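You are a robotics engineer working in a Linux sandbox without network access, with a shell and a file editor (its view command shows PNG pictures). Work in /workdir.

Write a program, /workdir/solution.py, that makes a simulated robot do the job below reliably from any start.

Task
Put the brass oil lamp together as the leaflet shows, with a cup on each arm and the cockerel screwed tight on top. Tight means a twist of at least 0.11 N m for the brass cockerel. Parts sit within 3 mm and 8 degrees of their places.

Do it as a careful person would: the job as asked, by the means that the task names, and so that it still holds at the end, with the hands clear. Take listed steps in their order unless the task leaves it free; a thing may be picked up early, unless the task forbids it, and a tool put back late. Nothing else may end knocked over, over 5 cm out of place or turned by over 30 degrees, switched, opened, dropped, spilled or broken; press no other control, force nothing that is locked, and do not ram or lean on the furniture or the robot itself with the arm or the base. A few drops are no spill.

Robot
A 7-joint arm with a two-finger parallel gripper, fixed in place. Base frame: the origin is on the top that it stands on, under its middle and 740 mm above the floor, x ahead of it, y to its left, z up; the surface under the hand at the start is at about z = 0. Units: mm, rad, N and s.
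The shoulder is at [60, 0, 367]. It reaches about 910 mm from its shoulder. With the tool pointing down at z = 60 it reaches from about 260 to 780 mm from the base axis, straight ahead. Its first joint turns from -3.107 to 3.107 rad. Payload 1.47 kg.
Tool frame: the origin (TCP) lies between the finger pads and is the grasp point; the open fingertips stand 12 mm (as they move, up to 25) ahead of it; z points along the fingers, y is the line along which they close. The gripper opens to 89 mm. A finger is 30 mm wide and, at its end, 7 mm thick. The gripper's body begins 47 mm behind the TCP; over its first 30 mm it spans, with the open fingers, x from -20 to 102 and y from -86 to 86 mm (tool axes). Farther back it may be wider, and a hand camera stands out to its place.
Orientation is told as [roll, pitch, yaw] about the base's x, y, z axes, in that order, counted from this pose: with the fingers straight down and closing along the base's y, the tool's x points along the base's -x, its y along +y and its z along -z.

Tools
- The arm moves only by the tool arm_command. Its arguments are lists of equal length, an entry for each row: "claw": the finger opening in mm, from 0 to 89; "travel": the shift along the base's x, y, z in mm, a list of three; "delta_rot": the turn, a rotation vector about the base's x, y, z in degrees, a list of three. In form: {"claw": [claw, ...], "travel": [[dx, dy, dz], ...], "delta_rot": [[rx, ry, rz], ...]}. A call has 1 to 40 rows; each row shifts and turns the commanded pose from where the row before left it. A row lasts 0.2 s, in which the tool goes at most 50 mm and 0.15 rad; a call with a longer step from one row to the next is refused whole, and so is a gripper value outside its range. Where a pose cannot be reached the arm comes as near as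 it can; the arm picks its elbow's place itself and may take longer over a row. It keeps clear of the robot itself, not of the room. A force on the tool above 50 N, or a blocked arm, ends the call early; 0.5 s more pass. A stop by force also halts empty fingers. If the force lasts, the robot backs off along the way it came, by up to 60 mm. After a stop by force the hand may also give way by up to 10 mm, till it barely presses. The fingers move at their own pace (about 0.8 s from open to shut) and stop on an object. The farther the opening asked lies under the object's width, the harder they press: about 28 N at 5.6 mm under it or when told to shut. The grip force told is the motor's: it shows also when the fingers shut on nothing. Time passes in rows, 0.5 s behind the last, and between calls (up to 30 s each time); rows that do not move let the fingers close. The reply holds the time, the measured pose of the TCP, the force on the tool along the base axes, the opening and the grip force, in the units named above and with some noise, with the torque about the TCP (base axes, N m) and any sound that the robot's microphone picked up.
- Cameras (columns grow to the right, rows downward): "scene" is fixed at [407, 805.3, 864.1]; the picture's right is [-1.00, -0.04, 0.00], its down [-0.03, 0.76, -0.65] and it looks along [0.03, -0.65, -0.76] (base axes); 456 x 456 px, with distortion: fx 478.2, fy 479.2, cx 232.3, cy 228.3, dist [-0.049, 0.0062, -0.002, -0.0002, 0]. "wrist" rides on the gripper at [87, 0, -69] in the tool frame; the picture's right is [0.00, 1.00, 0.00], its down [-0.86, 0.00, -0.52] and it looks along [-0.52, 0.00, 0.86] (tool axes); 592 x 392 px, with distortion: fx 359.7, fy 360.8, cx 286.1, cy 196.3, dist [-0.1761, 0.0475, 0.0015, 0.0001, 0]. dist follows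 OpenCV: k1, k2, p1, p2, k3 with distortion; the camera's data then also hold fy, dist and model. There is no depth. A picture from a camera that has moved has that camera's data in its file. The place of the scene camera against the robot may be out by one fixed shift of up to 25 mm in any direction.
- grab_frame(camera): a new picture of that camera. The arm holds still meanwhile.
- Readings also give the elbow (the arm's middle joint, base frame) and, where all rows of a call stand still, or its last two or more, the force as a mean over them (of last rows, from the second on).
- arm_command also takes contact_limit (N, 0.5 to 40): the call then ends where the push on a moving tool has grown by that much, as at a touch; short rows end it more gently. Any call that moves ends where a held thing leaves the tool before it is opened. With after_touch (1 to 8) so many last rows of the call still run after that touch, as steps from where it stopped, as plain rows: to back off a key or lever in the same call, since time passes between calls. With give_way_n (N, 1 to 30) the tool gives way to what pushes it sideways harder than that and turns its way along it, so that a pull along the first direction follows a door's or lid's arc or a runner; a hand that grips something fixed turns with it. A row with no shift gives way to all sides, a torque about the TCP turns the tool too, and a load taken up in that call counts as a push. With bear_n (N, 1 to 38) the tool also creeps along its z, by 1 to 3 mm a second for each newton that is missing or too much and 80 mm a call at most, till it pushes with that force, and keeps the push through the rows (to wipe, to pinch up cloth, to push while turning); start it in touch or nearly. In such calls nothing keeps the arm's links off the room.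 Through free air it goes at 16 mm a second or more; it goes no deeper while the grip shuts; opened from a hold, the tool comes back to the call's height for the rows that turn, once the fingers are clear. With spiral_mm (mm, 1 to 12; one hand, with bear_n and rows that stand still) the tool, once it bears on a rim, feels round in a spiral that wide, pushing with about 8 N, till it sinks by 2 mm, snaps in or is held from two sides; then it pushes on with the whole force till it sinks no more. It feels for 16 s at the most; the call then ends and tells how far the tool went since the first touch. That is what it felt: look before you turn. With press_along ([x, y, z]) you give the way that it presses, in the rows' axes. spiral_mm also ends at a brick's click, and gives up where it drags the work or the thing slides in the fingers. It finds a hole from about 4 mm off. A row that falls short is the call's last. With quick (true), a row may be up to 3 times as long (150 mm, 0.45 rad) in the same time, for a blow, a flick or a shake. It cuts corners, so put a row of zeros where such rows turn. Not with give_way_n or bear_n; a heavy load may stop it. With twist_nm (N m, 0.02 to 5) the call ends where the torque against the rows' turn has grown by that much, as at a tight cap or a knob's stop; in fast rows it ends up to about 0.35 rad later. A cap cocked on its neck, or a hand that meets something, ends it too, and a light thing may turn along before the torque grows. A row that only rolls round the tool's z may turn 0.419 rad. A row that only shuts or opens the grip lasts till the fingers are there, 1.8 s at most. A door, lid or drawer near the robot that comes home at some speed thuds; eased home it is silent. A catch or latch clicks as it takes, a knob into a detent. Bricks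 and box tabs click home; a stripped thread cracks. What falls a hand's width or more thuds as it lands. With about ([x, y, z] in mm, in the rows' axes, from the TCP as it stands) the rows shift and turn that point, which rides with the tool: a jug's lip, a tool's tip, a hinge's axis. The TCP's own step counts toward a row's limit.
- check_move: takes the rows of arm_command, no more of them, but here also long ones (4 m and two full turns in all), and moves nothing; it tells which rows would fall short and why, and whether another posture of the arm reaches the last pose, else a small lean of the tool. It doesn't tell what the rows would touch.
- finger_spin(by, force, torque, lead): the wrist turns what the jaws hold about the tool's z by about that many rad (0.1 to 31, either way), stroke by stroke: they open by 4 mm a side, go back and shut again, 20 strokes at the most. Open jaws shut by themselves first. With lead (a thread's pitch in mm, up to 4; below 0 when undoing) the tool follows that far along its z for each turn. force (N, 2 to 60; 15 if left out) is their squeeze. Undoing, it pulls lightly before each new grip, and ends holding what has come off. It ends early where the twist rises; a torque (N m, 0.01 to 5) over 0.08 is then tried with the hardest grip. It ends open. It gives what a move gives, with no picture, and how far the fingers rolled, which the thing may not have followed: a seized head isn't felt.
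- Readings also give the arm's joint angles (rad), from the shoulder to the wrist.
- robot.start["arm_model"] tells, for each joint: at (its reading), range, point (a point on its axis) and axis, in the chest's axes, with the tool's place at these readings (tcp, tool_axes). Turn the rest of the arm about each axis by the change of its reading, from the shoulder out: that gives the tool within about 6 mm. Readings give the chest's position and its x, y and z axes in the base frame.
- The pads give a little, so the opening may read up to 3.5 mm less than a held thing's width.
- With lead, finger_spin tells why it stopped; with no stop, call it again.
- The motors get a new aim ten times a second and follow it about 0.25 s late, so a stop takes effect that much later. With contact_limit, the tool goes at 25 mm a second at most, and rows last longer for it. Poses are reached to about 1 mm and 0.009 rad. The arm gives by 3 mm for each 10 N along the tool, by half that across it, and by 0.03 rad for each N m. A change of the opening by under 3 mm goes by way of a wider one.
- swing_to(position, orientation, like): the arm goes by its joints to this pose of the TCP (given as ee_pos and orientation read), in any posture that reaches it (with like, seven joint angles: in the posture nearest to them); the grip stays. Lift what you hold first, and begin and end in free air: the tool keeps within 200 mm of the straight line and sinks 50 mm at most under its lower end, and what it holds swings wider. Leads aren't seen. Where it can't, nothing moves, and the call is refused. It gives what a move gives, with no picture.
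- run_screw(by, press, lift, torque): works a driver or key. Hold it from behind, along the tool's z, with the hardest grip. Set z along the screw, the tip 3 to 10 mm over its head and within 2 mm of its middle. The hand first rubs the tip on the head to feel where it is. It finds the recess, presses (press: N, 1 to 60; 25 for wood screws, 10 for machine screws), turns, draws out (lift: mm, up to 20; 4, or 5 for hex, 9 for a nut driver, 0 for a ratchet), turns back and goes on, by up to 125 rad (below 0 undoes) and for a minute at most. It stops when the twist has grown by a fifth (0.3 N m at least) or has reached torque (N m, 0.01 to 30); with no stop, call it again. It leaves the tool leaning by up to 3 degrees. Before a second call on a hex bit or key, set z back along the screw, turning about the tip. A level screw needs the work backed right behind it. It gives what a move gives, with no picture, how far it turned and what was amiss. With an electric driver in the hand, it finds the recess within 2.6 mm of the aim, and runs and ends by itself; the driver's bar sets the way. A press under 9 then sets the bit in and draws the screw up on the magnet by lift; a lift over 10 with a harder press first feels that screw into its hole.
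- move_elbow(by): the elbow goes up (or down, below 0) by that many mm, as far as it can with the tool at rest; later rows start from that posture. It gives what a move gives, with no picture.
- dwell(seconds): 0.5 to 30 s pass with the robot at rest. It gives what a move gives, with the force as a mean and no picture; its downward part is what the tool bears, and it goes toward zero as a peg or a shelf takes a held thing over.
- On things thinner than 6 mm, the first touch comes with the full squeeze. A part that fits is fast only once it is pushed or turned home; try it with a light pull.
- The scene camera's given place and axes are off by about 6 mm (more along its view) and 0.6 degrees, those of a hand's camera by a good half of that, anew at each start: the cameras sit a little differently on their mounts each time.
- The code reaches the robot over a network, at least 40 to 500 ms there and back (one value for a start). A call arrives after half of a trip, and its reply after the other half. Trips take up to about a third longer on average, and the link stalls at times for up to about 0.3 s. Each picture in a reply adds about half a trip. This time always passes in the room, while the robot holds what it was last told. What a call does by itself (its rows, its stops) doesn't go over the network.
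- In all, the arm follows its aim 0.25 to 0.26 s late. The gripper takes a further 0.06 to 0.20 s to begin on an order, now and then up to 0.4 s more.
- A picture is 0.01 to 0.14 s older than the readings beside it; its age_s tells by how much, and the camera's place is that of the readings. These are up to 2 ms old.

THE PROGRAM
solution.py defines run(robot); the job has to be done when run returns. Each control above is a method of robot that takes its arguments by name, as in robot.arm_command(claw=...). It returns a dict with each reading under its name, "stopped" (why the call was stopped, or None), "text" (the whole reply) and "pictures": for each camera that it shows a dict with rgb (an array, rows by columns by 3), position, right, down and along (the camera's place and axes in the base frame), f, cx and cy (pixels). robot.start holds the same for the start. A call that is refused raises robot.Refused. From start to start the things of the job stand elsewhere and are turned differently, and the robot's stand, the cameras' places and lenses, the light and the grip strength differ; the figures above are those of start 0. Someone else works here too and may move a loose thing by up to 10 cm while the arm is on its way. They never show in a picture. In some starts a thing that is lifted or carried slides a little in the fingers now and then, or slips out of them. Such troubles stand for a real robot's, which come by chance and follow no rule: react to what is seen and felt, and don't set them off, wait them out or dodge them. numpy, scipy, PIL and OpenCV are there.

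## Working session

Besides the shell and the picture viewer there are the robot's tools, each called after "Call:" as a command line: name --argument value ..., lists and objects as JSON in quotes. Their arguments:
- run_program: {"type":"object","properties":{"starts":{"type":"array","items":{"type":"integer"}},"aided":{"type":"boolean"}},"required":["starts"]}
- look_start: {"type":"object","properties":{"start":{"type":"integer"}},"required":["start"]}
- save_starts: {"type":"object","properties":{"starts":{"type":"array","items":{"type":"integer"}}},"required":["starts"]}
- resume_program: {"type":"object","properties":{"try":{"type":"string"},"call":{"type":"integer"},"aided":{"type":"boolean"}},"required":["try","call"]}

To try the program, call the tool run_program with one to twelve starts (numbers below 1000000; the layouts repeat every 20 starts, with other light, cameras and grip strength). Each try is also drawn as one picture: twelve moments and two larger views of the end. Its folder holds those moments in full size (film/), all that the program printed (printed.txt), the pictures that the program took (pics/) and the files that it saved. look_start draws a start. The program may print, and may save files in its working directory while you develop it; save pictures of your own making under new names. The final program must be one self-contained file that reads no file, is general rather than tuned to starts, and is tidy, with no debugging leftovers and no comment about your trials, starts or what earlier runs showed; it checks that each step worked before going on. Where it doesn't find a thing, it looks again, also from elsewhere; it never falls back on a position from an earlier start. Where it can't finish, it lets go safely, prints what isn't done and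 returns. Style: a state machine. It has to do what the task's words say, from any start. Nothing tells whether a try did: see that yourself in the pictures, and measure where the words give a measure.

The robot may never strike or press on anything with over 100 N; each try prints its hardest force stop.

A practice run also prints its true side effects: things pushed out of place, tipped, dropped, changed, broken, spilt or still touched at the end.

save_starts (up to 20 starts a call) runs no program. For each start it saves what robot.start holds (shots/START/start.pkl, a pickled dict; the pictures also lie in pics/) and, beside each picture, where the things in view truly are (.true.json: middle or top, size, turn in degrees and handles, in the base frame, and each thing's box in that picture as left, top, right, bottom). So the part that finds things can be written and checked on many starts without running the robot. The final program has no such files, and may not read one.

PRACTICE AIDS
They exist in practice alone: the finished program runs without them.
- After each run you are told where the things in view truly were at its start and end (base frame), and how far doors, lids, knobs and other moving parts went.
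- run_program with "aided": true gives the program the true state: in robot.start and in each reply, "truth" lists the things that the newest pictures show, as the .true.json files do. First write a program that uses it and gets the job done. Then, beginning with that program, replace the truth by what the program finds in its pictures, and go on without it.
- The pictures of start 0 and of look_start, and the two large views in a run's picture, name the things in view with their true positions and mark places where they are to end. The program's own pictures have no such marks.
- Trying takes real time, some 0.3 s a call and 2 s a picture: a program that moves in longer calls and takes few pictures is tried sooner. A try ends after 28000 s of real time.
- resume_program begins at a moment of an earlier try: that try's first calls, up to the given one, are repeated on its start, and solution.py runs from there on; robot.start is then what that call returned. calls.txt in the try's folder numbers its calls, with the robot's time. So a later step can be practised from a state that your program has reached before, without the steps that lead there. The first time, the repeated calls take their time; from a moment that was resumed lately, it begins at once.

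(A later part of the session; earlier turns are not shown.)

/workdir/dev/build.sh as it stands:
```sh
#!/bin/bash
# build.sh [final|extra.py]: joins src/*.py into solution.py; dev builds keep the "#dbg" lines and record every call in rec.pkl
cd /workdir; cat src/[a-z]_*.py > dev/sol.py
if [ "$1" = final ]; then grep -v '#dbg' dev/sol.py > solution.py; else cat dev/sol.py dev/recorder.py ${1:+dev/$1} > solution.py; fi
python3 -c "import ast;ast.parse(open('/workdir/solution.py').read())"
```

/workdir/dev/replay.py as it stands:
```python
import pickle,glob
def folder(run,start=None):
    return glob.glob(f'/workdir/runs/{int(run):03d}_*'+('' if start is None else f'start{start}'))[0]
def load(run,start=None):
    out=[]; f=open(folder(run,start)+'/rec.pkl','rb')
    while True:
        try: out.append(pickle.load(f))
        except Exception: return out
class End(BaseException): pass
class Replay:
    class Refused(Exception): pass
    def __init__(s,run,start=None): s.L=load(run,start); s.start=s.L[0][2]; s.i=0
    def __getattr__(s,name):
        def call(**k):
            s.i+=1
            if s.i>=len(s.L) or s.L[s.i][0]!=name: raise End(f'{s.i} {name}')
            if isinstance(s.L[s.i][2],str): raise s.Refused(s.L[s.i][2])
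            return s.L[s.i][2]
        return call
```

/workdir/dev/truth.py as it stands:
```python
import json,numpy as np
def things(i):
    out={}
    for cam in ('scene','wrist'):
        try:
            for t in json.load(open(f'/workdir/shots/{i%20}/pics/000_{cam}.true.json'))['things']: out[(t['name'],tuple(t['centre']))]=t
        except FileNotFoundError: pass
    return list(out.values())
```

View /workdir/runs/029_start121/film.png

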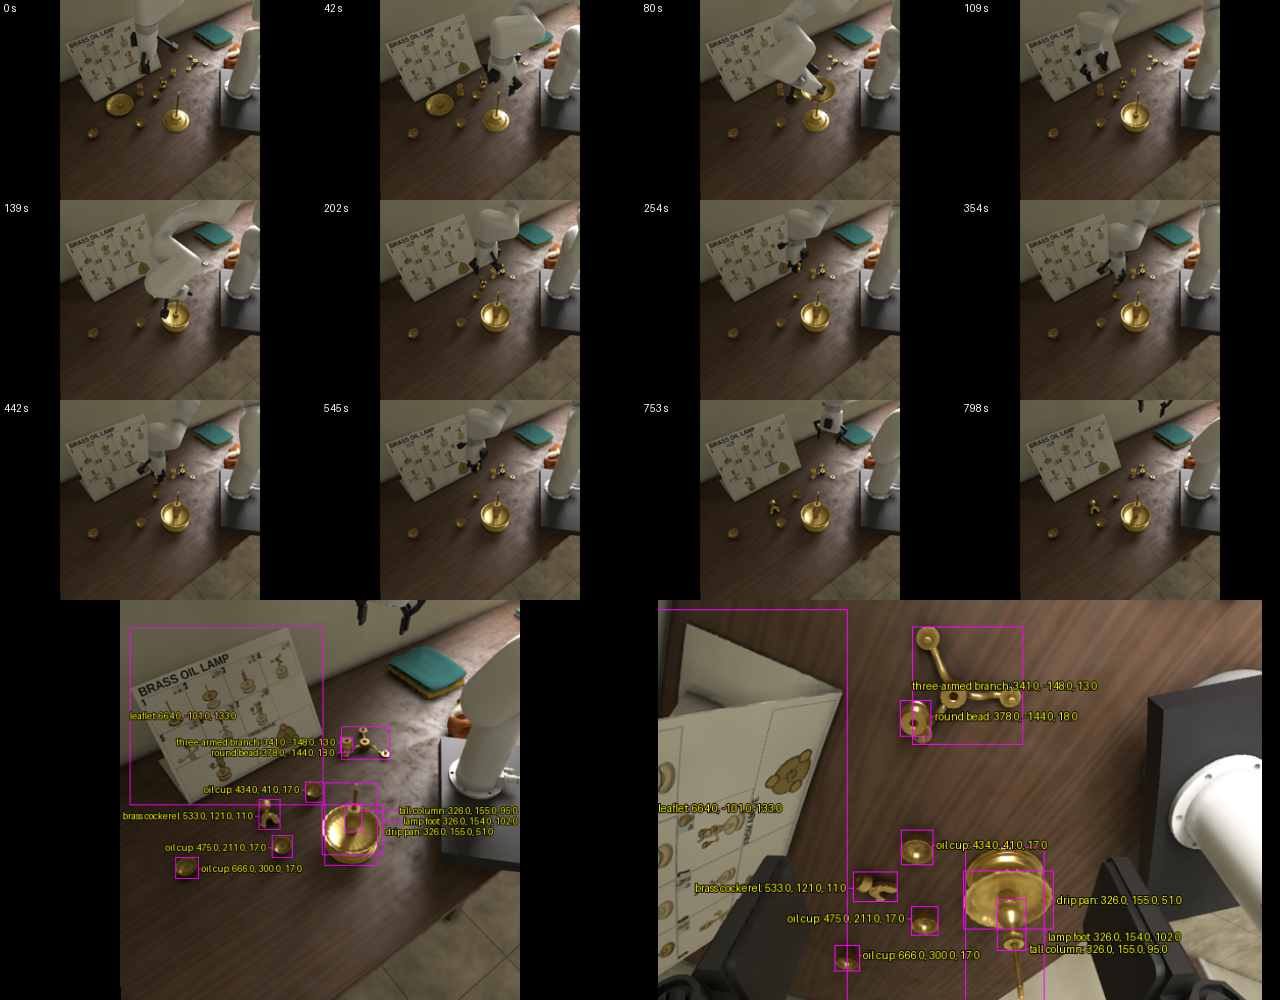

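View /workdir/runs/029_start139/film.png

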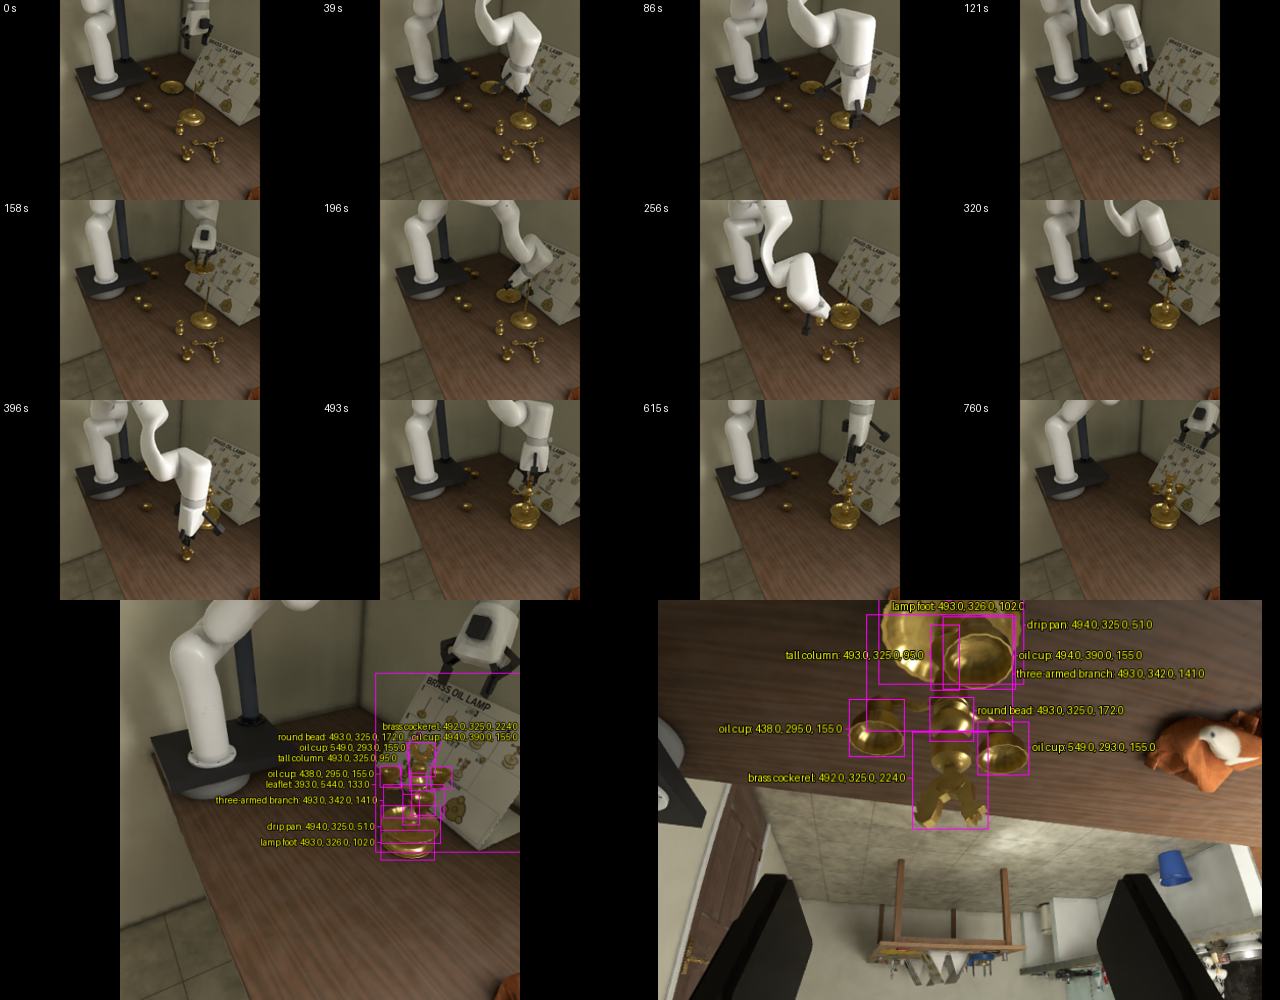

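```bash
cd /workdir && ls runs/029_start121/pics | wc -l && ls runs/029_start121/pics | tail -8 && ls runs/029_start139/film && cat dev/recorder.py dev/rv.py dev/ed.py && grep -n "#dbg" src/*.py
```

```text
304
463_wrist.json
463_wrist.png
465_wrist.json
465_wrist.png
467_wrist.json
467_wrist.png
470_wrist.json
470_wrist.png
00_0s.png
01_39s.png
02_86s.png
03_121s.png
04_158s.png
05_196s.png
06_256s.png
07_320s.png
08_396s.png
09_493s.png
10_615s.png
11_760s.png


class _Rec:
    def __init__(self, robot):
        import pickle
        self._r, self.start, self.Refused = robot, robot.start, robot.Refused
        self._f, self._p, self.n = open("rec.pkl", "wb"), pickle, 0
        pickle.dump(("start", {}, dict(robot.start)), self._f)

    def __getattr__(self, name):
        def call(**k):
            self.n += 1
            try:
                out = getattr(self._r, name)(**k)
            except self.Refused as e:
                self._p.dump((name, k, str(e)), self._f); self._f.flush()
                raise
            self._p.dump((name, k, dict(out)), self._f); self._f.flush()
            return out
        return call


def dbg(*a):
    print(f"[{_robot.n}]", *a, file=_log, flush=True)


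def checkpoint(job, state):
    import pickle
    keep = dict(state=state.name, n=_robot.n, things=[(t.kind, t.T, t.where) for t in job.things],
                part=None if job.part not in job.things else job.things.index(job.part),
                error=job.eye.error, calibrated=job.eye.calibrated, leaflet=job.room.leaflet, fixed=job.room.fixed, sheet=job.room.sheet, fence=job.room.fence,
                claw=job.arm.claw, grip=job.arm.load[1] if job.arm.load else None,
                start={k: v for k, v in _robot.start.items()} if not _robot.n else None,
                extra={k: v for k, v in vars(job).items() if k in ("seat", "homes", "centre", "lost_at", "tight", "early", "setbacks", "fumbles", "doubt")},
                hold=job.hold and vars(job.hold), haven=job.arm.haven, clutter=job.room.clutter, foot=job.foot and job.foot.T, likeness=job.likeness and vars(job.likeness))
    pickle.dump(keep, _marks); _marks.flush()


RESUME = None


def run(robot):
    global _robot, _log, _marks
    np.set_printoptions(precision=2, suppress=True, linewidth=200)
    _log, _marks = open("log.txt", "w"), open("marks.pkl", "wb")
    _robot = _Rec(robot)
    if RESUME is None:
        return Job(_robot).run()
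    import pickle, base64
    first, k = pickle.loads(base64.b64decode(RESUME))
    now = dict(robot.start)
    first["pictures"]["wrist"]["rgb"] = np.zeros((392, 592, 3), np.uint8)
    _robot.start = first
    job = Job(_robot)
    job.arm.reading = now
    if "ee_pos" not in now:
        job.arm.call("dwell", seconds=0.5)
    for kind, T, where in k["things"]:
        job.things.append(Thing(kind, T, where))
        if kind == "foot":
            job.foot = job.things[-1]
    job.part = None if k["part"] is None else job.things[k["part"]]
    job.eye.error, job.eye.calibrated = k["error"], k["calibrated"]
    job.room.leaflet, job.room.fixed, job.room.fence = k["leaflet"], k["fixed"], k["fence"]
    job.arm.claw = k["claw"]
    job.room.clutter = k["clutter"]
    job.room.furnish(np.zeros((0, 3)))
    job.arm.load = None if k["grip"] is None else (job.part, k["grip"])
    vars(job).update(k["extra"])
    job.room.clutter, job.arm.haven = k["clutter"], k.get("haven")
    if isinstance(k["hold"], dict):
        job.hold = Hold.__new__(Hold)
        vars(job.hold).update(k["hold"])
    if job.foot is None and k["foot"] is not None:
        job.foot = Thing("foot", k["foot"])
    if k["likeness"]:
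        job.likeness = Likeness.__new__(Likeness)
        vars(job.likeness).update(k["likeness"])
    exec(k.get("tweak", ""), globals(), locals())
    job.run(State[k["state"]])
# helpers for offline work on recorded tries
import pickle,cv2,numpy as np,sol
from sol import *
from replay import load,folder
np.set_printoptions(precision=2,suppress=True,linewidth=170)
sol.dbg=print; sol.checkpoint=lambda *a:None
def marks(run,st):
    f=open(folder(run,st)+'/marks.pkl','rb'); M=[]
    while True:
        try: M.append(pickle.load(f))
        except EOFError: return M
def views(run,st,want=None):
    """call number -> View (with .rgb), corrected with the try's last mount error"""
    L=load(run,st); R=type('R',(),{'start':L[0][2]}); A=Arm(R); eye=Eye(); V={}
    try: eye.error=marks(run,st)[-1]['error']; eye.calibrated=True
    except FileNotFoundError: pass
    for i,(n,k,r) in enumerate(L):
        if n=='grab_frame':
            if want is None or i in want:
                R.grab_frame=lambda camera:r; V[i]=eye.correct(A.picture())
        elif isinstance(r,dict) and 'ee_pos' in r: A.reading=r
    return V,eye
def things_at(run,st,n):
    m=[m for m in marks(run,st) if m['n']<=n][-1]
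    return [Thing(t[0],t[1],t[2]) for t in m['things']],m
def draw(view,things,box=None,size=520,pad=10,pts=None):
    uv=np.vstack([view.project(apply(t.T,outline(view,t)[0])) for t in things]) if pts is None else pts
    lo=np.maximum(uv.min(0)-pad,0).astype(int); hi=np.minimum(uv.max(0)+pad,view.size).astype(int)
    if box: lo,hi=np.array(box[:2]),np.array(box[2:])
    s=size/max(hi-lo); rgb=view.tone**2
    im=cv2.resize((255*(rgb[lo[1]:hi[1],lo[0]:hi[0],::-1]/255)**.7).astype(np.uint8),None,fx=s,fy=s,interpolation=cv2.INTER_CUBIC)
    for q in (uv-lo+.5)*s-.5: cv2.circle(im,tuple(np.round(q).astype(int).tolist()),1 if s>2.5 else 0,(255,0,0),-1)
    return im[::-1,::-1]
def sheet(ims,nc,name='v.png'):
    rows=[]
    w=max(i.shape[1] for i in ims)
    for j in range(0,len(ims),nc):
        r=ims[j:j+nc]; h=max(i.shape[0] for i in r); r=[cv2.copyMakeBorder(i,0,h-i.shape[0],0,w-i.shape[1],0) for i in r]
        rows.append(np.hstack(r+[np.zeros_like(r[0])]*(nc-len(r))))
    cv2.imwrite('/workdir/dev/'+name,np.vstack(rows))
def job_at(run,st,n,robot=None):
    """a Job in the state of the last mark up to call n"""
    import os
    th,m=things_at(run,st,n)
    j=Job(robot or type('R',(),{'start':marks(run,st)[0]['start']})); j.things[:]=th; j.foot=[t for t in th if t.kind=='foot'][0]
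    j.part=None if m['part'] is None else th[m['part']]; j.eye.error=m['error']; j.eye.calibrated=True
    j.room.leaflet,j.room.fixed,j.room.fence,j.room.clutter=m['leaflet'],m['fixed'],m['fence'],m['clutter']; vars(j).update(m['extra']); j.arm.claw=m['claw']
    j.room.furnish(np.zeros((0,3)))
    j.arm.load=None if m['grip'] is None else (j.part,m['grip'])
    if os.path.exists(folder(run,st)+'/rec.pkl'): j.arm.reading=[r for _,_,r in load(run,st)[:n+1] if isinstance(r,dict) and 'ee_pos' in r][-1]
    return j
def sub(path,old,new):
    path={'A':'/workdir/src/a_shapes.py','B':'/workdir/src/b_vision.py','C':'/workdir/src/c_arm.py','D':'/workdir/src/d_job.py'}.get(path,path)
    s=open(path).read()
    assert s.count(old)==1,(path,old,s.count(old))
    open(path,'w').write(s.replace(old,new))
src/b_vision.py:222:        dbg("  sees", thing.kind, share, length, trial.position - thing.position, round(aside, 1))  #dbg
src/b_vision.py:305:        self.score = scores.max()  #dbg
src/d_job.py:17:        self.tilt = tilt  #dbg
src/d_job.py:93:            checkpoint(self, state)  #dbg
src/d_job.py:94:            dbg(state.name, self.part.kind if self.part else "", self.arm.reading["clock"])  #dbg
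src/d_job.py:99:                dbg("SLIPPED", self.arm.T[:3, 3], self.arm.reading["text"].splitlines()[-1][:60])  #dbg
src/d_job.py:104:                dbg("TROUBLE", trouble)  #dbg
src/d_job.py:196:            dbg("  guess", thing.kind, thing.position, np.degrees(lean(thing.T)).round(), round(match, 2), share, length)  #dbg
src/d_job.py:220:            dbg(part.kind, np.array([share]), seen.position - self.foot.position, np.degrees(turn_between(part.T, seen.T)))  #dbg
src/d_job.py:234:        d = inverse(grip) @ slide @ grip  #dbg
src/d_job.py:235:        dbg("in hand", self.arm.opening, d[:3, 3], np.degrees(turn_between(np.eye(4), d)).round(1), round(self.likeness.score, 2))  #dbg
src/d_job.py:354:        dbg("width", self.arm.opening, self.arm.reading["grip_force"], self.arm.reading["ft_force"], self.arm.reading["ft_torque"])  #dbg
src/d_job.py:382:            dbg(" ", stopped and stopped[:18], arm.T[:3, 3] - self.over_seat(0)[:3, 3], arm.reading["ft_force"])  #dbg
src/d_job.py:394:                dbg("  nudge", arm.T[:3, 3] - self.over_seat(0)[:3, 3], arm.reading["ft_force"], arm.reading["text"].splitlines()[-1])  #dbg
src/d_job.py:409:        dbg(" ", stopped and stopped[:40], arm.T[:3, 3] - self.seat[:3, 3], arm.reading["ft_force"], arm.reading["ft_torque"], arm.q[6], arm.opening)  #dbg
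src/d_job.py:424:        dbg("twist", round(twist, 2), readings)  #dbg
src/d_job.py:453:        dbg("leaflet", self.room.leaflet[:2, 3], len(self.views))  #dbg
src/d_job.py:490:        dbg(self.eye.error * [1, 1, 1, 57, 57, 57], "; ".join(f"{t.kind} {t.position[:2]}" for t in self.things))  #dbg
src/d_job.py:525:        dbg(np.array([share]), seen.position, np.degrees(lean(seen.T)).round(1), seen.corners[:, 2].min())  #dbg
src/d_job.py:540:        dbg(part.position, (self.hold.width, self.hold.tilt), "heading", np.degrees([heading_of(end), tilt_of(end)]).round(), serves, arm.q)  #dbg
src/d_job.py:544:        dbg(arm.reading["stopped"], arm.T[:3, 3] - end[:3, 3])  #dbg
src/d_job.py:567:        dbg("over", self.seat[:3, 3], self.arm.opening, np.degrees(heading_of(self.arm.T)).round(), self.arm.q)  #dbg
src/d_job.py:603:        dbg("lamp", share, lamp.position, shift)  #dbg
src/d_job.py:640:        dbg("screwed", self.tight, bird.position - self.seat[:3, 3])  #dbg
```

```bash
cd /workdir && python - <<'E'
import cv2,glob,numpy as np
fs=sorted(glob.glob('runs/029_start139/film/*.png'))
ims=[cv2.imread(f) for f in fs]; print(ims[0].shape)
ref=ims[0]
t=ref[215:262,385:440]
for f,i in zip(fs,ims):
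    r=cv2.matchTemplate(i[190:290,360:456],t,cv2.TM_CCOEFF_NORMED); v,u=np.unravel_index(r.argmax(),r.shape); print(f,u-25,v-25,round(r.max(),2))
E
dev/build.sh; head -c 300 dev/replay.py
```

```text
(400, 640, 3)
runs/029_start139/film/00_0s.png 0 0 1.0
runs/029_start139/film/01_39s.png 16 8 0.55
runs/029_start139/film/02_86s.png 16 7 0.55
runs/029_start139/film/03_121s.png 16 7 0.54
runs/029_start139/film/04_158s.png 16 7 0.55
runs/029_start139/film/05_196s.png 16 7 0.58
runs/029_start139/film/06_256s.png -20 -22 0.51
runs/029_start139/film/07_320s.png 16 8 0.51
runs/029_start139/film/08_396s.png 2 7 0.47
runs/029_start139/film/09_493s.png 16 8 0.5
runs/029_start139/film/10_615s.png 16 8 0.48
runs/029_start139/film/11_760s.png 16 8 0.5
import pickle,glob
def folder(run,start=None):
    return glob.glob(f'/workdir/runs/{int(run):03d}_*'+('' if start is None else f'start{start}'))[0]
def load(run,start=None):
    out=[]; f=open(folder(run,start)+'/rec.pkl','rb')
    while True:
        try: out.append(pickle.load(f))
        except 
```

Call:
run_program --starts '[121,139]'

```text
start 121: the program ran to its end; ended at 742 s after 391 calls; force stops 0; side effects: none; picture: runs/030_start121/film.png
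truly, at the start (base frame, mm): lamp foot middle [324.0, 154.0, 102.0], turned 163.0 degrees; drip pan middle [605.0, 116.0, 11.0], turned -129.0 degrees; tall column middle [523.0, 24.0, 33.0], turned -79.0 degrees; three-armed branch middle [273.0, -241.0, 13.0], turned -28.0 degrees; oil cup middle [434.0, 41.0, 17.0], turned 147.0 degrees; oil cup middle [666.0, 300.0, 17.0], turned -69.0 degrees; oil cup middle [475.0, 211.0, 17.0], turned 100.0 degrees; round bead middle [378.0, -143.0, 18.0], turned -27.0 degrees; brass cockerel middle [418.0, -36.0, 34.0], turned -36.0 degrees; leaflet middle [664.0, -101.0, 133.0], turned -133.0 degrees
truly, at the end (base frame, mm): lamp foot middle [326.0, 154.0, 102.0], turned 163.0 degrees; drip pan middle [327.0, 154.0, 51.0], turned -159.0 degrees; tall column middle [326.0, 154.0, 95.0], turned -86.0 degrees; three-armed branch middle [341.0, 161.0, 141.0], turned -62.0 degrees; oil cup middle [325.0, 90.0, 155.0], turned 139.0 degrees; oil cup middle [384.0, 184.0, 155.0], turned 50.0 degrees; oil cup middle [273.0, 188.0, 155.0], turned -97.0 degrees; round bead middle [326.0, 154.0, 172.0], turned 32.0 degrees; brass cockerel middle [325.0, 154.0, 224.0], turned -10.0 degrees
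The pan slipped from the fingers.
Looking for the pan.
Looking for the branch.
The cockerel has slid in the fingers and is gripped anew.
The lamp is assembled.

start 139: the program ran to its end; ended at 313 s after 150 calls; force stops 0; side effects: none; picture: runs/030_start139/film.png
truly, at the start (base frame, mm): lamp foot middle [448.0, 291.0, 102.0], turned 169.0 degrees; drip pan middle [185.0, 336.0, 11.0], turned 4.0 degrees; tall column middle [506.0, 181.0, 33.0], turned 165.0 degrees; three-armed branch middle [639.0, 259.0, 13.0], turned 9.0 degrees; oil cup middle [302.0, 123.0, 17.0], turned 22.0 degrees; oil cup middle [-51.0, 291.0, 17.0], turned -126.0 degrees; oil cup middle [26.0, 307.0, 17.0], turned 93.0 degrees; round bead middle [201.0, 117.0, 18.0], turned 96.0 degrees; brass cockerel middle [638.0, 125.0, 34.0], turned 27.0 degrees; leaflet middle [391.0, 528.0, 133.0], turned 2.0 degrees
truly, at the end (base frame, mm): lamp foot middle [448.0, 291.0, 102.0], turned 169.0 degrees; drip pan middle [447.0, 291.0, 51.0], turned -1.0 degrees; tall column middle [494.0, 213.0, 33.0], turned -179.0 degrees; three-armed branch middle [639.0, 259.0, 13.0], turned 9.0 degrees; oil cup middle [302.0, 123.0, 17.0], turned 22.0 degrees; oil cup middle [-51.0, 291.0, 17.0], turned -126.0 degrees; oil cup middle [26.0, 307.0, 17.0], turned 93.0 degrees; round bead middle [201.0, 117.0, 18.0], turned 96.0 degrees; brass cockerel middle [638.0, 125.0, 34.0], turned 27.0 degrees
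The column slipped from the fingers.
Looking for the column.
Not found: column.
Looking for the column.
Not found: column.
Not on the lamp: column, branch, bead, cockerel, cup, cup, cup.
The cockerel is not screwed tight.
```

```bash
cd /workdir && cp dev/final_028.py solution.py && sed -n '/SLIPPED/,$p' runs/030_start139/log.txt | cut -c1-170 | head -70; grep -B14 SLIPPED runs/030_start139/log.txt | cut -c1-170
```

```text
[68] SLIPPED [512.7 174.3 128.3] stopped: the held thing left the tool; the commanded pose is
[68] DROPPED column 119.9
[68] SEARCH column 119.9
[75]   guess cockerel [639.15 125.78   0.09] 0.0 0.84 [0.81] [391.]
[75]   guess column [506.97 185.96  21.25] 95.0 0.77 [0.42] [296.]
[75]   guess column [506.76 185.53  21.24] 95.0 0.77 [0.39] [297.]
[75]   guess column [499.43 201.66   0.17] 0.0 0.71 [0.42] [420.]
[75]   guess column [499.51 201.5    0.15] 0.0 0.71 [0.43] [417.]
[75]   guess column [948.68 240.49  20.7 ] 95.0 0.72 [0.36] [127.]
[75]   guess column [499.63 201.43  65.62] 180.0 0.71 [0.22] [394.]
[75]   guess column [499.65 201.5   65.6 ] 180.0 0.7 [0.21] [387.]
[75]   guess column [892.22 251.65   0.01] 0.0 0.66 [0.14] [157.]
[75]   guess column [890.45 244.51  66.05] 180.0 0.64 [0.2] [131.]
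[75]   guess column [972.97 304.02  20.73] 95.0 0.55 [0.16] [87.]
[82]   guess column [519.48 197.34  21.52] 95.0 0.81 [0.3] [228.]
[82]   guess column [519.41 196.8   21.52] 95.0 0.81 [0.3] [225.]
[82]   guess column [930.04 387.55  20.73] 95.0 0.67 [0.37] [315.]
[82]   guess column [929.88 387.42  20.61] 95.0 0.66 [0.35] [321.]
[82]   guess column [947.56 273.73  20.82] 95.0 0.65 [0.15] [172.]
[82]   guess column [927.   398.77  20.71] 95.0 0.63 [0.31] [320.]
[82]   guess column [911.68 512.26  20.82] 95.0 0.63 [0.35] [278.]
[82]   guess column [483.7  216.38  21.79] 95.0 0.62 [0.23] [270.]
[82]   guess column [882.17 169.43  20.51] 95.0 0.61 [0.21] [434.]
[82]   guess column [881.14 172.37  20.45] 95.0 0.6 [0.19] [429.]
[82]   guess column [868.1  211.36  20.67] 95.0 0.6 [0.19] [384.]
[82]   guess column [871.04 256.83  20.98] 95.0 0.6 [0.17] [413.]
[82]   guess column [876.25 261.37  21.09] 95.0 0.6 [0.15] [407.]
[82]   guess column [883.63 225.25   0.01] 0.0 0.58 [0.09] [432.]
[82]   guess column [873.09 249.6   20.62] 95.0 0.59 [0.22] [415.]
[82]   guess column [883.88 223.23  -0.03] 0.0 0.57 [0.11] [424.]
[82]   guess column [1000.83  151.31   19.89] 95.0 0.59 [0.26] [432.]
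[82]   guess column [884.   236.77   0.11] 0.0 0.57 [0.07] [425.]
[82]   guess column [885.89 205.87   0.11] 0.0 0.57 [0.13] [447.]
[82]   guess column [948.89 168.31   0.03] 0.0 0.57 [0.13] [431.]
[82]   guess column [879.59 226.22  66.09] 180.0 0.59 [0.08] [436.]
[82]   guess column [931.76 172.62  20.52] 95.0 0.59 [0.15] [420.]
[82]   guess column [949.14 168.35   0.1 ] 0.0 0.57 [0.14] [435.]
[82]   guess column [978.27 150.48  20.22] 95.0 0.59 [0.24] [397.]
[82]   guess column [497.72 196.67  -0.08] 0.0 0.57 [0.2] [275.]
[82]   guess column [968.42 157.62  -0.01] 0.0 0.57 [0.14] [429.]
[82]   guess column [985.84 168.15  20.94] 95.0 0.59 [0.14] [376.]
[82]   guess column [497.13 196.23  -0.18] 0.0 0.56 [0.24] [268.]
[82]   guess column [887.57 204.48  -0.05] 0.0 0.56 [0.15] [444.]
[82]   guess column [497.77 196.08  -0.14] 0.0 0.56 [0.22] [274.]
[82]   guess column [880.87 232.25  66.04] 180.0 0.58 [0.06] [437.]
[82]   guess column [895.36 157.95  20.81] 95.0 0.58 [0.25] [393.]
[82]   guess column [1002.91  262.55    0.08] 0.0 0.56 [0.14] [161.]
[82]   guess column [1037.67  162.4    20.92] 95.0 0.58 [0.24] [371.]
[82]   guess column [883.71 203.59  66.01] 180.0 0.58 [0.14] [442.]
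[82]   guess column [969.46 157.64  -0.03] 0.0 0.56 [0.13] [431.]
[82]   guess column [871.26 232.49  20.58] 95.0 0.58 [0.21] [389.]
[82]   guess column [897.48 171.54   0.24] 0.0 0.56 [0.13] [444.]
[82]   guess column [937.08 192.38  20.83] 95.0 0.58 [0.07] [366.]
[82]   guess column [978.49 191.95  20.72] 95.0 0.58 [0.1] [399.]
[82]   guess column [881.47 224.15  66.09] 180.0 0.58 [0.08] [431.]
[82]   guess column [988.83 154.06   0.14] 0.0 0.56 [0.15] [398.]
[82]   guess column [884.3  202.96  66.01] 180.0 0.57 [0.17] [441.]
[82]   guess column [948.59 213.91   0.01] 0.0 0.55 [0.01] [412.]
[82]   guess column [950.99 164.1   66.  ] 180.0 0.57 [0.09] [435.]
[82]   guess column [962.96 158.82  65.92] 180.0 0.57 [0.09] [436.]
[82]   guess column [948.09 167.51  66.14] 180.0 0.57 [0.12] [439.]
[82]   guess column [961.42 163.42  65.99] 180.0 0.57 [0.1] [434.]
[82]   guess column [918.77 408.18  20.59] 95.0 0.57 [0.29] [275.]
[82]   guess column [990.26 153.14   0.03] 0.0 0.55 [0.15] [389.]
[82]   guess column [949.92 177.61   0.11] 0.0 0.54 [0.14] [426.]
[82]   guess column [952.33 176.56  20.6 ] 95.0 0.56 [0.09] [342.]
[82]   guess column [515.24 221.79  65.65] 180.0 0.56 [0.17] [305.]
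[82]   guess column [514.89 222.12  65.54] 180.0 0.56 [0.14] [290.]
[82]   guess column [956.24 165.69  20.71] 95.0 0.56 [0.05] [398.]
[82]   guess column [969.74 163.48  66.01] 180.0 0.55 [0.12] [429.]
[50] VERIFY pan 93.9
[54] lamp [0.95] [446.73 290.98  -0.24] [-0.84 -0.2  -0.  ]
[54] pan [0.9] [ 0.71 -0.47 39.84] [-0.14  0.07  0.56]
[54] CHOOSE pan 101.0
[54] MEASURE column 101.0
[58] [0.94] [506.27 181.43   0.07] 0.1 0.042384493726280746
[58] PICK column 107.8
[60]   sees column [0.96] [184.] [-0.67  0.89 -0.96] 0.1
[60] [506.23 181.45   0.01] (28, 40) heading [-239.   40.] True [0.09 0.59 0.03 1.92 0.7  1.09 0.66]
[62] None [ 0.78 -0.76 -0.97]
[63]   sees column [0.99] [240.] [-0.19  0.29  0.22] 0.3
[64] width 27.3 27.6 [0.2, -0.4, -0.2] [0.01, -0.04, 0.0]
[67] in hand 4.7 [  2.97  -5.1  -18.33] [0.2 0.1 0. ] 0.16
[67] CARRY column 117.6
[68] SLIPPED [512.7 174.3 128.3] stopped: the held thing left the tool; the commanded pose is
```

View /workdir/runs/030_start139/film.png

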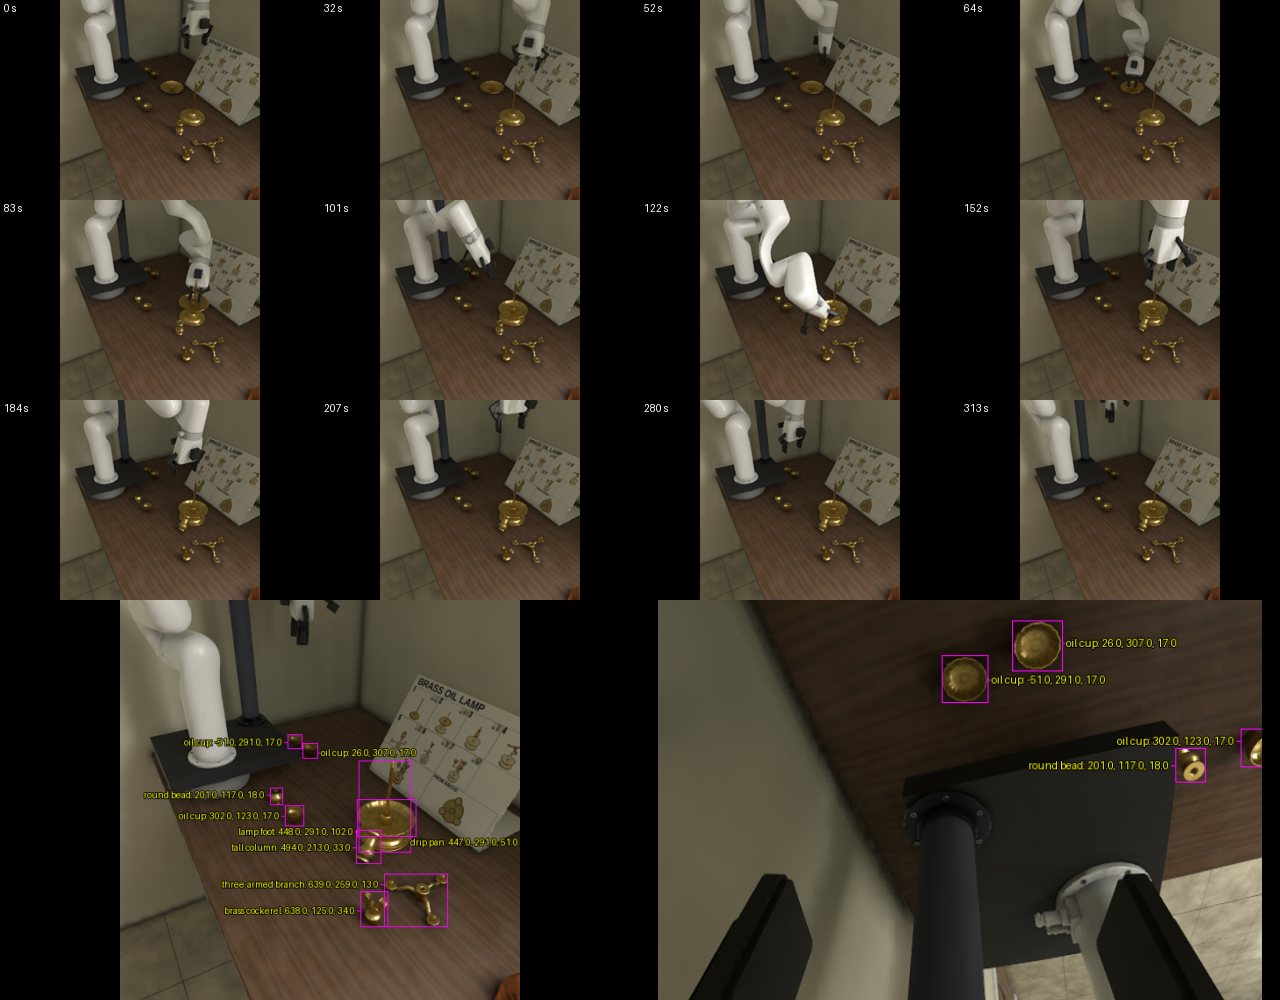

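```bash
cd /workdir/dev && ls; cat drops.py plan.py; export OMP_NUM_THREADS=1 OPENBLAS_NUM_THREADS=1; python drops.py 2>&1 | cut -c1-170 | tail -60
```

```text
a.txt
b.txt
base.py
build.sh
drops.py
e1.py
e2.py
e3.py
ed.py
fake.py
final_028.py
geo.py
holds.py
kin.py
leaf.py
leaf_0.pkl
leaf_1.pkl
leaf_10.pkl
leaf_11.pkl
leaf_12.pkl
leaf_18.pkl
leaf_2.pkl
leaf_3.pkl
leaf_4.pkl
leaf_5.pkl
leaf_6.pkl
leaf_7.pkl
leaf_8.pkl
leaf_9.pkl
length.py
lint.py
m_scene_0.png
m_scene_12.png
m_wrist_0.png
m_wrist_18.png
m_wrist_9.png
mc.py
mont.py
near.py
p0.txt
p1.txt
p2.txt
pics.py
plan.py
prof
recorder.py
rect.py
ref.pkl
replay.py
resume.py
rv.py
shape.pkl
shape2.py
shapefit.py
show.py
slides.py
sol.py
sol_a.py
sol_b.py
sol_old.py
src_013
src_old
stats.py
t1.py
t2.py
t3.py
t4.py
t5.py
t7.py
t8.py
t9.py
t_branch.py
t_ident.py
t_search.py
t_slide.py
t_survey.py
topple.py
truth.py
undo.py
v.png
vis.py
# where can a dropped part not be taken up again?
from plan import *
from collections import Counter
tot=Counter(); bad=Counter()
for seed in eval(sys.argv[1]):
    rng=np.random.default_rng(seed); j=make(seed%20); L=j.room.leaflet
    if L is None or j.missing(): continue
    for kind in PARTS[1:]:
        part=max((t for t in j.loose() if t.kind==kind),key=lambda t:abs(norm(t.position)-480)); home=part.position.copy()
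        others=j.room.obstacles([part])
        for _ in range(200):
            u=max(0,rng.uniform(-.5,1)); p=home+u*(j.foot.position-home)+np.r_[rng.normal(0,30+60*u,2),0]
            rests=[(0,0),*RESTS.get(kind,[])[:1],*RESTS.get(kind,[])]
            part.T=pose(p)@spin(rng.uniform(0,6.28))@pose(turn=(*rests[rng.integers(len(rests))],0)); part.settle()
            body=apply(part.T,SKINS[kind])
            if others.query(body)[0].min()>3 and apply(inverse(L),body)[:,1].max()<0 and all(norm((part.middle-o.position)[:2])>o.radius*.8 for o in [j.foot]+j.loose() if o is not part): break
        ok=j.can_take(part)
        if not ok:
            keep=list(j.things); j.things[:]=[t for t in keep if t is part or t not in j.loose()]; free=j.can_take(part); j.things[:]=keep
            ok=free and j.in_the_way_of(part) is not None
        tot[kind]+=1
        if not ok:
            bad[kind]+=1; m=part.middle
            print(seed,kind,'lean',round(np.degrees(lean(part.T))),'foot',round(norm((m-j.foot.position)[:2])),'leaf',round(apply(inverse(L),m)[1]),'plate',round(norm((np.abs(m[:2]-(2,38))-(133,168)).clip(0))),'r',round(norm(m[:2])),'free' if free else '',flush=True)
        part.T=pose(j.seats(kind)[0])@spin(rng.uniform(0,6.28)); part.where='lamp'
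print(dict(tot),dict(bad))
# offline planning test over layouts, optionally with parts shifted at random
import sys,time,pickle,os
from rv import *
from fake import Fake
from truth import things as truth
sol.dbg=lambda *a:None
def leaflet_of(i,foot):
    f=f'/workdir/dev/leaf_{i%20}.pkl'
    if os.path.exists(f): return pickle.load(open(f,'rb'))
    for t in truth(i):
        if t['name']=='leaflet':
            for a in (0,90,180,270):
                T=pose((*t['centre'][:2],0))@spin(deg(t['yaw']+a))
                y=apply(inverse(T),foot)[1]
                if y<0 and a in ((0,180) if t['size'][0]>400 else (90,270)): return T@pose((0,-LEAFLET_DEPTH/2,0))
def make(i):
    R=Fake(i); j=Job(R)
    for t in truth(i):
        k=t['name'].split()[-1]
        if k!='leaflet': j.add(Thing(k,pose((*t['centre'][:2],0))@spin(deg(t['yaw']+90*(k=='branch')))))
    j.room.leaflet=leaflet_of(i,j.foot.position)
    if j.room.leaflet is not None: j.room.furnish(np.zeros((0,3)))
    j.look=lambda:None; j.homes=[t.position.copy() for t in j.things]
    j.rise(400)
    return j
def step(j,part,info=''):
    arm=j.arm; what='look'
    try:
        j.look_round(part.middle,170+1.5*part.radius,(5,-10,20,-25,35))
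        what='pick'
        hold,end,serves=arm.travel(j.pickings(part)); h=arm.T; grip=inverse(end)@part.T
        info+=('' if part.upright else f'L{np.degrees(lean(part.T)):.0f}:')+f"{hold.tilt:.0f}"+('s' if norm((h-end)[:2,3])>5 else '')+('' if hold.width==HOLDS[part.kind][0].width else f'w{hold.width:.0f}')
        arm.grip(hold.width); part.where='hand'; arm.load=(part,grip); what='place'
        seat=arm.travel((j.onto_lamp if serves else j.onto_table)(part,hold,grip)); part.T=seat; part.where='lamp' if serves else 'table'; arm.load=None; arm.grip(89)
        if not serves:
            if not part.upright:
                z=part.T[:3,2]; part.T=pose(part.position)@spin(bearing(z)+np.pi/2)@pose(turn=(*RESTS[part.kind][0],0)); part.settle()
            return info+('>>' if j.early else '>')
        if part.kind=='branch': info+='@%.0f'%np.degrees(wrap(3*(bearing(part.T[:2,0])-bearing(part.position-arm.chain.shoulder)))/3)
        what='verify'
        j.look_round(j.foot.position+120*UP,260,(30,20,10,-5))
        if part.kind=='cockerel':
            what='screw'; paths=[(raised(end,75),end) for end in part.T@inverse(NUT_HOLD.grips)]
            ways=sorted(arm.postures(paths,[0,0],66,[part]),key=lambda way:abs(way[2][6]+0.7))
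            arm.travel((k,paths[k][0],q) for _,k,q in ways); info+=f'({arm.q[6]:.1f})'
        return info
    except Trouble as e:
        info+=f'FAIL-{what}{part.position[:2].round()}'
        part.T=pose(j.seats(part.kind)[0]) if part.where!='lamp' else part.T; part.where='lamp'; arm.load=None; arm.grip(89)
        return info
_route=Arm.route; NR=[0]
def route(self,goal):
    w=_route(self,goal); NR[0]+=w is None; return w
Arm.route=route
def jiggle(j,seed):
    """every part is shifted by up to 100 mm to a free place on the table"""
    rng=np.random.default_rng(seed); L=j.room.leaflet
    for t in [j.foot]+j.loose():
        for _ in range(100):
            a=rng.uniform(0,6.28); T=pose(t.position+rng.uniform(30,100)*np.array([np.cos(a),np.sin(a),0]))@spin(rng.uniform(0,6.28)); p=T[:3,3]
            if all(norm(p-o.position)>o.radius+t.radius+20 for o in j.things if o is not t) and (270 if t is j.foot else 190)<norm(p)<(680 if t is j.foot else 880) and norm(((np.abs(p[:2]-(2,38))-(133,168))).clip(0))>(15 if t.kind=='cup' else t.radius+10) and (L is None or apply(inverse(L),p)[1]<-t.radius-15):
                t.T=T; break
    j.homes=[t.position.copy() for t in j.things]
    if L is not None: j.room.furnish(np.zeros((0,3)))
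if __name__=='__main__':
    for i in eval(sys.argv[1]):
        j=make(i%20); NR[0]=0; out=[]; t0=time.time(); j.tight=True
        if i>=20: jiggle(j,i)
        j.eye.calibrated=True
        if len(sys.argv)>2:
            rng=np.random.default_rng(i)
            for t in j.loose():
                if t.kind in RESTS: t.T=pose(t.position)@spin(rng.uniform(0,6.28))@pose(turn=(*rng.choice(RESTS[t.kind]),0)); m=t.middle-t.position; t.T=pose(-m)@t.T; t.settle()
        while j.choose() is State.MEASURE and len(out)<24:
            part=j.part; out.append(part.kind[:3]+' '+step(j,part))
        print(i,int(norm((j.foot.position-j.arm.chain.shoulder)[:2])),'L' if j.room.leaflet is not None else '-',' | '.join(out),f'{time.time()-t0:.0f}s noroute {NR[0]}',flush=True)
Traceback (most recent call last):
  File "/workdir/dev/drops.py", line 5, in <module>
    for seed in eval(sys.argv[1]):
                     ~~~~~~~~^^^
IndexError: list index out of range
```

```bash
cd /workdir && python - <<'E'
import cv2,glob,numpy as np
fs=sorted(glob.glob('runs/029_start139/film/*.png'))
ims=[cv2.imread(f) for f in fs]
out=[cv2.resize(ims[k][60:340,260:520],None,fx=1.6,fy=1.6,interpolation=cv2.INTER_CUBIC) for k in (0,1,2)]
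cv2.imwrite('dev/v.png',np.hstack(out))
E
head -32 runs/029_start139/calls.txt | tr '\n' ';'; ls runs/029_start139/pics | head -30 | tr '\n' ' '; cat runs/029_start139/pics/$(ls runs/029_start139/pics | grep json | sed -n 5p)
```

```text
1 1.7 s arm_command;2 7.9 s swing_to;3 7.9 s grab_frame;4 10.0 s swing_to;5 10.0 s grab_frame;6 12.1 s swing_to;7 12.2 s grab_frame;8 14.4 s swing_to;9 14.5 s grab_frame;10 16.5 s swing_to;11 16.6 s grab_frame;12 18.6 s swing_to;13 18.6 s grab_frame;14 32.6 s swing_to;15 32.7 s grab_frame;16 34.7 s swing_to;17 36.5 s swing_to;18 36.6 s grab_frame;19 38.5 s swing_to;20 40.5 s swing_to;21 40.6 s grab_frame;22 44.6 s swing_to;23 44.6 s grab_frame;24 49.3 s arm_command;25 51.2 s swing_to;26 51.2 s grab_frame;27 54.2 s swing_to;28 54.2 s grab_frame;29 59.4 s swing_to;30 59.4 s grab_frame;31 85.7 s swing_to;32 85.7 s grab_frame;000_scene.json 000_scene.png 000_wrist.json 000_wrist.png 004_wrist.json 004_wrist.png 006_wrist.json 006_wrist.png 008_wrist.json 008_wrist.png 011_wrist.json 011_wrist.png 013_wrist.json 013_wrist.png 015_wrist.json 015_wrist.png 018_wrist.json 018_wrist.png 021_wrist.json 021_wrist.png 025_wrist.json 025_wrist.png 028_wrist.json 028_wrist.png 032_wrist.json 032_wrist.png 034_wrist.json 034_wrist.png 037_wrist.json 037_wrist.png {"position": [523.7, 242.8, 506.6], "right": [0.0372, -0.9993, -0.0022], "down": [-0.8951, -0.0343, 0.4445], "along": [-0.4442, -0.0146, -0.8958], "f": 359.7, "cx": 286.1, "cy": 196.3, "fy": 360.8, "dist": [-0.1761, 0.0475, 0.0015, 0.0001, 0], "model": "radial", "age_s": 0.02}
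```

View /workdir/dev/v.png

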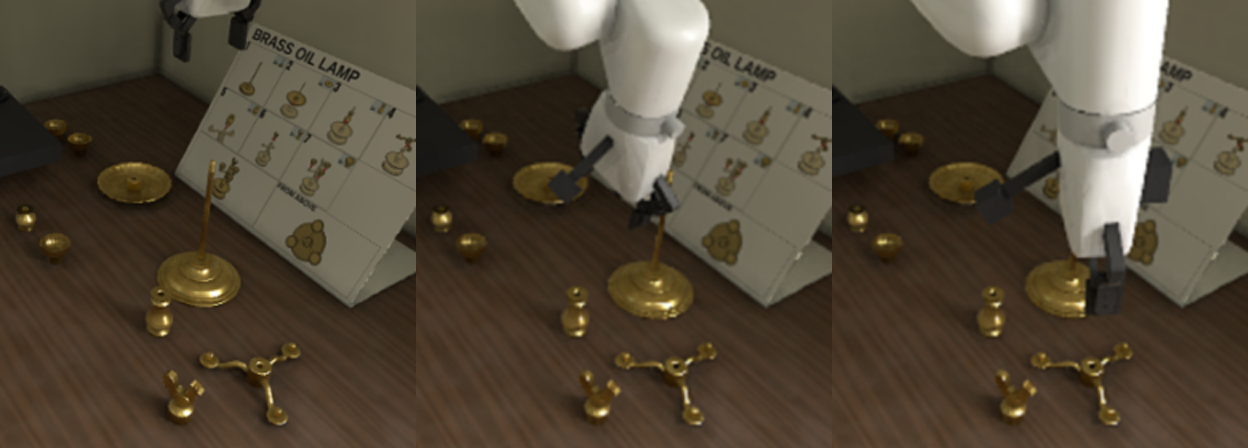

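```bash
cd /workdir && python - <<'E'
import cv2,glob,numpy as np
fs=sorted(glob.glob('runs/029_start139/film/*.png'))
ims=[cv2.imread(f) for f in fs]
t=ims[0][215:256,462:510]
for f,i in zip(fs,ims):
    r=cv2.matchTemplate(i[200:271,447:520],t,cv2.TM_CCOEFF_NORMED); v,u=np.unravel_index(r.argmax(),r.shape); print(f,u-15,v-15,round(r.max(),2))
out=[cv2.resize(ims[k][30:340,260:520],None,fx=1.25,fy=1.25,interpolation=cv2.INTER_CUBIC) for k in (3,4,5,6)]
cv2.imwrite('dev/v.png',np.hstack(out))
E
sed -n 33,125p runs/029_start139/calls.txt | sed 's/ s / /; s/arm_command/A/; s/swing_to/S/; s/grab_frame/P/' | tr '\n' ';'
```

```text
runs/029_start139/film/00_0s.png 0 0 1.0
runs/029_start139/film/01_39s.png 0 0 0.99
runs/029_start139/film/02_86s.png 0 0 0.99
runs/029_start139/film/03_121s.png 0 0 0.99
runs/029_start139/film/04_158s.png 0 0 0.99
runs/029_start139/film/05_196s.png 2 -1 0.98
runs/029_start139/film/06_256s.png 2 -1 0.98
runs/029_start139/film/07_320s.png 2 -1 0.97
runs/029_start139/film/08_396s.png 2 -1 0.97
runs/029_start139/film/09_493s.png 2 -1 0.97
runs/029_start139/film/10_615s.png 2 -1 0.97
runs/029_start139/film/11_760s.png 2 -1 0.97
33 92.6 S;34 92.6 P;35 94.1 S;36 94.2 P;37 106.9 S;38 107.0 P;39 113.4 S;40 113.5 P;41 115.6 S;42 115.7 P;43 120.5 S;44 120.6 P;45 125.2 S;46 125.2 P;47 127.2 S;48 128.4 S;49 128.4 P;50 130.6 S;51 130.6 P;52 139.6 S;53 140.9 S;54 140.9 P;55 144.3 S;56 144.3 P;57 146.4 S;58 146.4 P;59 148.1 A;60 150.8 A;61 150.9 P;62 152.7 A;63 152.8 P;64 154.5 A;65 154.6 P;66 157.9 S;67 158.8 S;68 158.9 P;69 165.2 S;70 167.1 S;71 167.2 P;72 171.1 A;73 173.6 A;74 174.8 A;75 176.1 A;76 177.5 A;77 179.2 S;78 179.2 P;79 182.1 S;80 182.2 P;81 185.9 S;82 186.0 P;83 189.6 S;84 189.7 P;85 192.4 S;86 192.5 P;87 194.4 S;88 194.4 P;89 196.0 A;90 198.7 A;91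 198.8 P;92 200.6 A;93 200.6 P;94 202.4 A;95 202.4 P;96 205.4 S;97 206.5 S;98 206.6 P;99 209.8 A;100 210.6 S;101 212.7 A;102 215.3 A;103 217.7 A;104 220.0 A;105 222.2 A;106 223.9 A;107 225.1 A;108 229.7 A;109 231.0 A;110 233.1 S;111 233.1 P;112 238.3 S;113 238.4 P;114 242.8 S;115 242.8 P;116 245.6 S;117 245.7 P;118 248.3 S;119 248.4 P;120 249.8 A;121 252.9 A;122 253.0 P;123 254.5 A;124 254.5 P;125 256.2 A;
```

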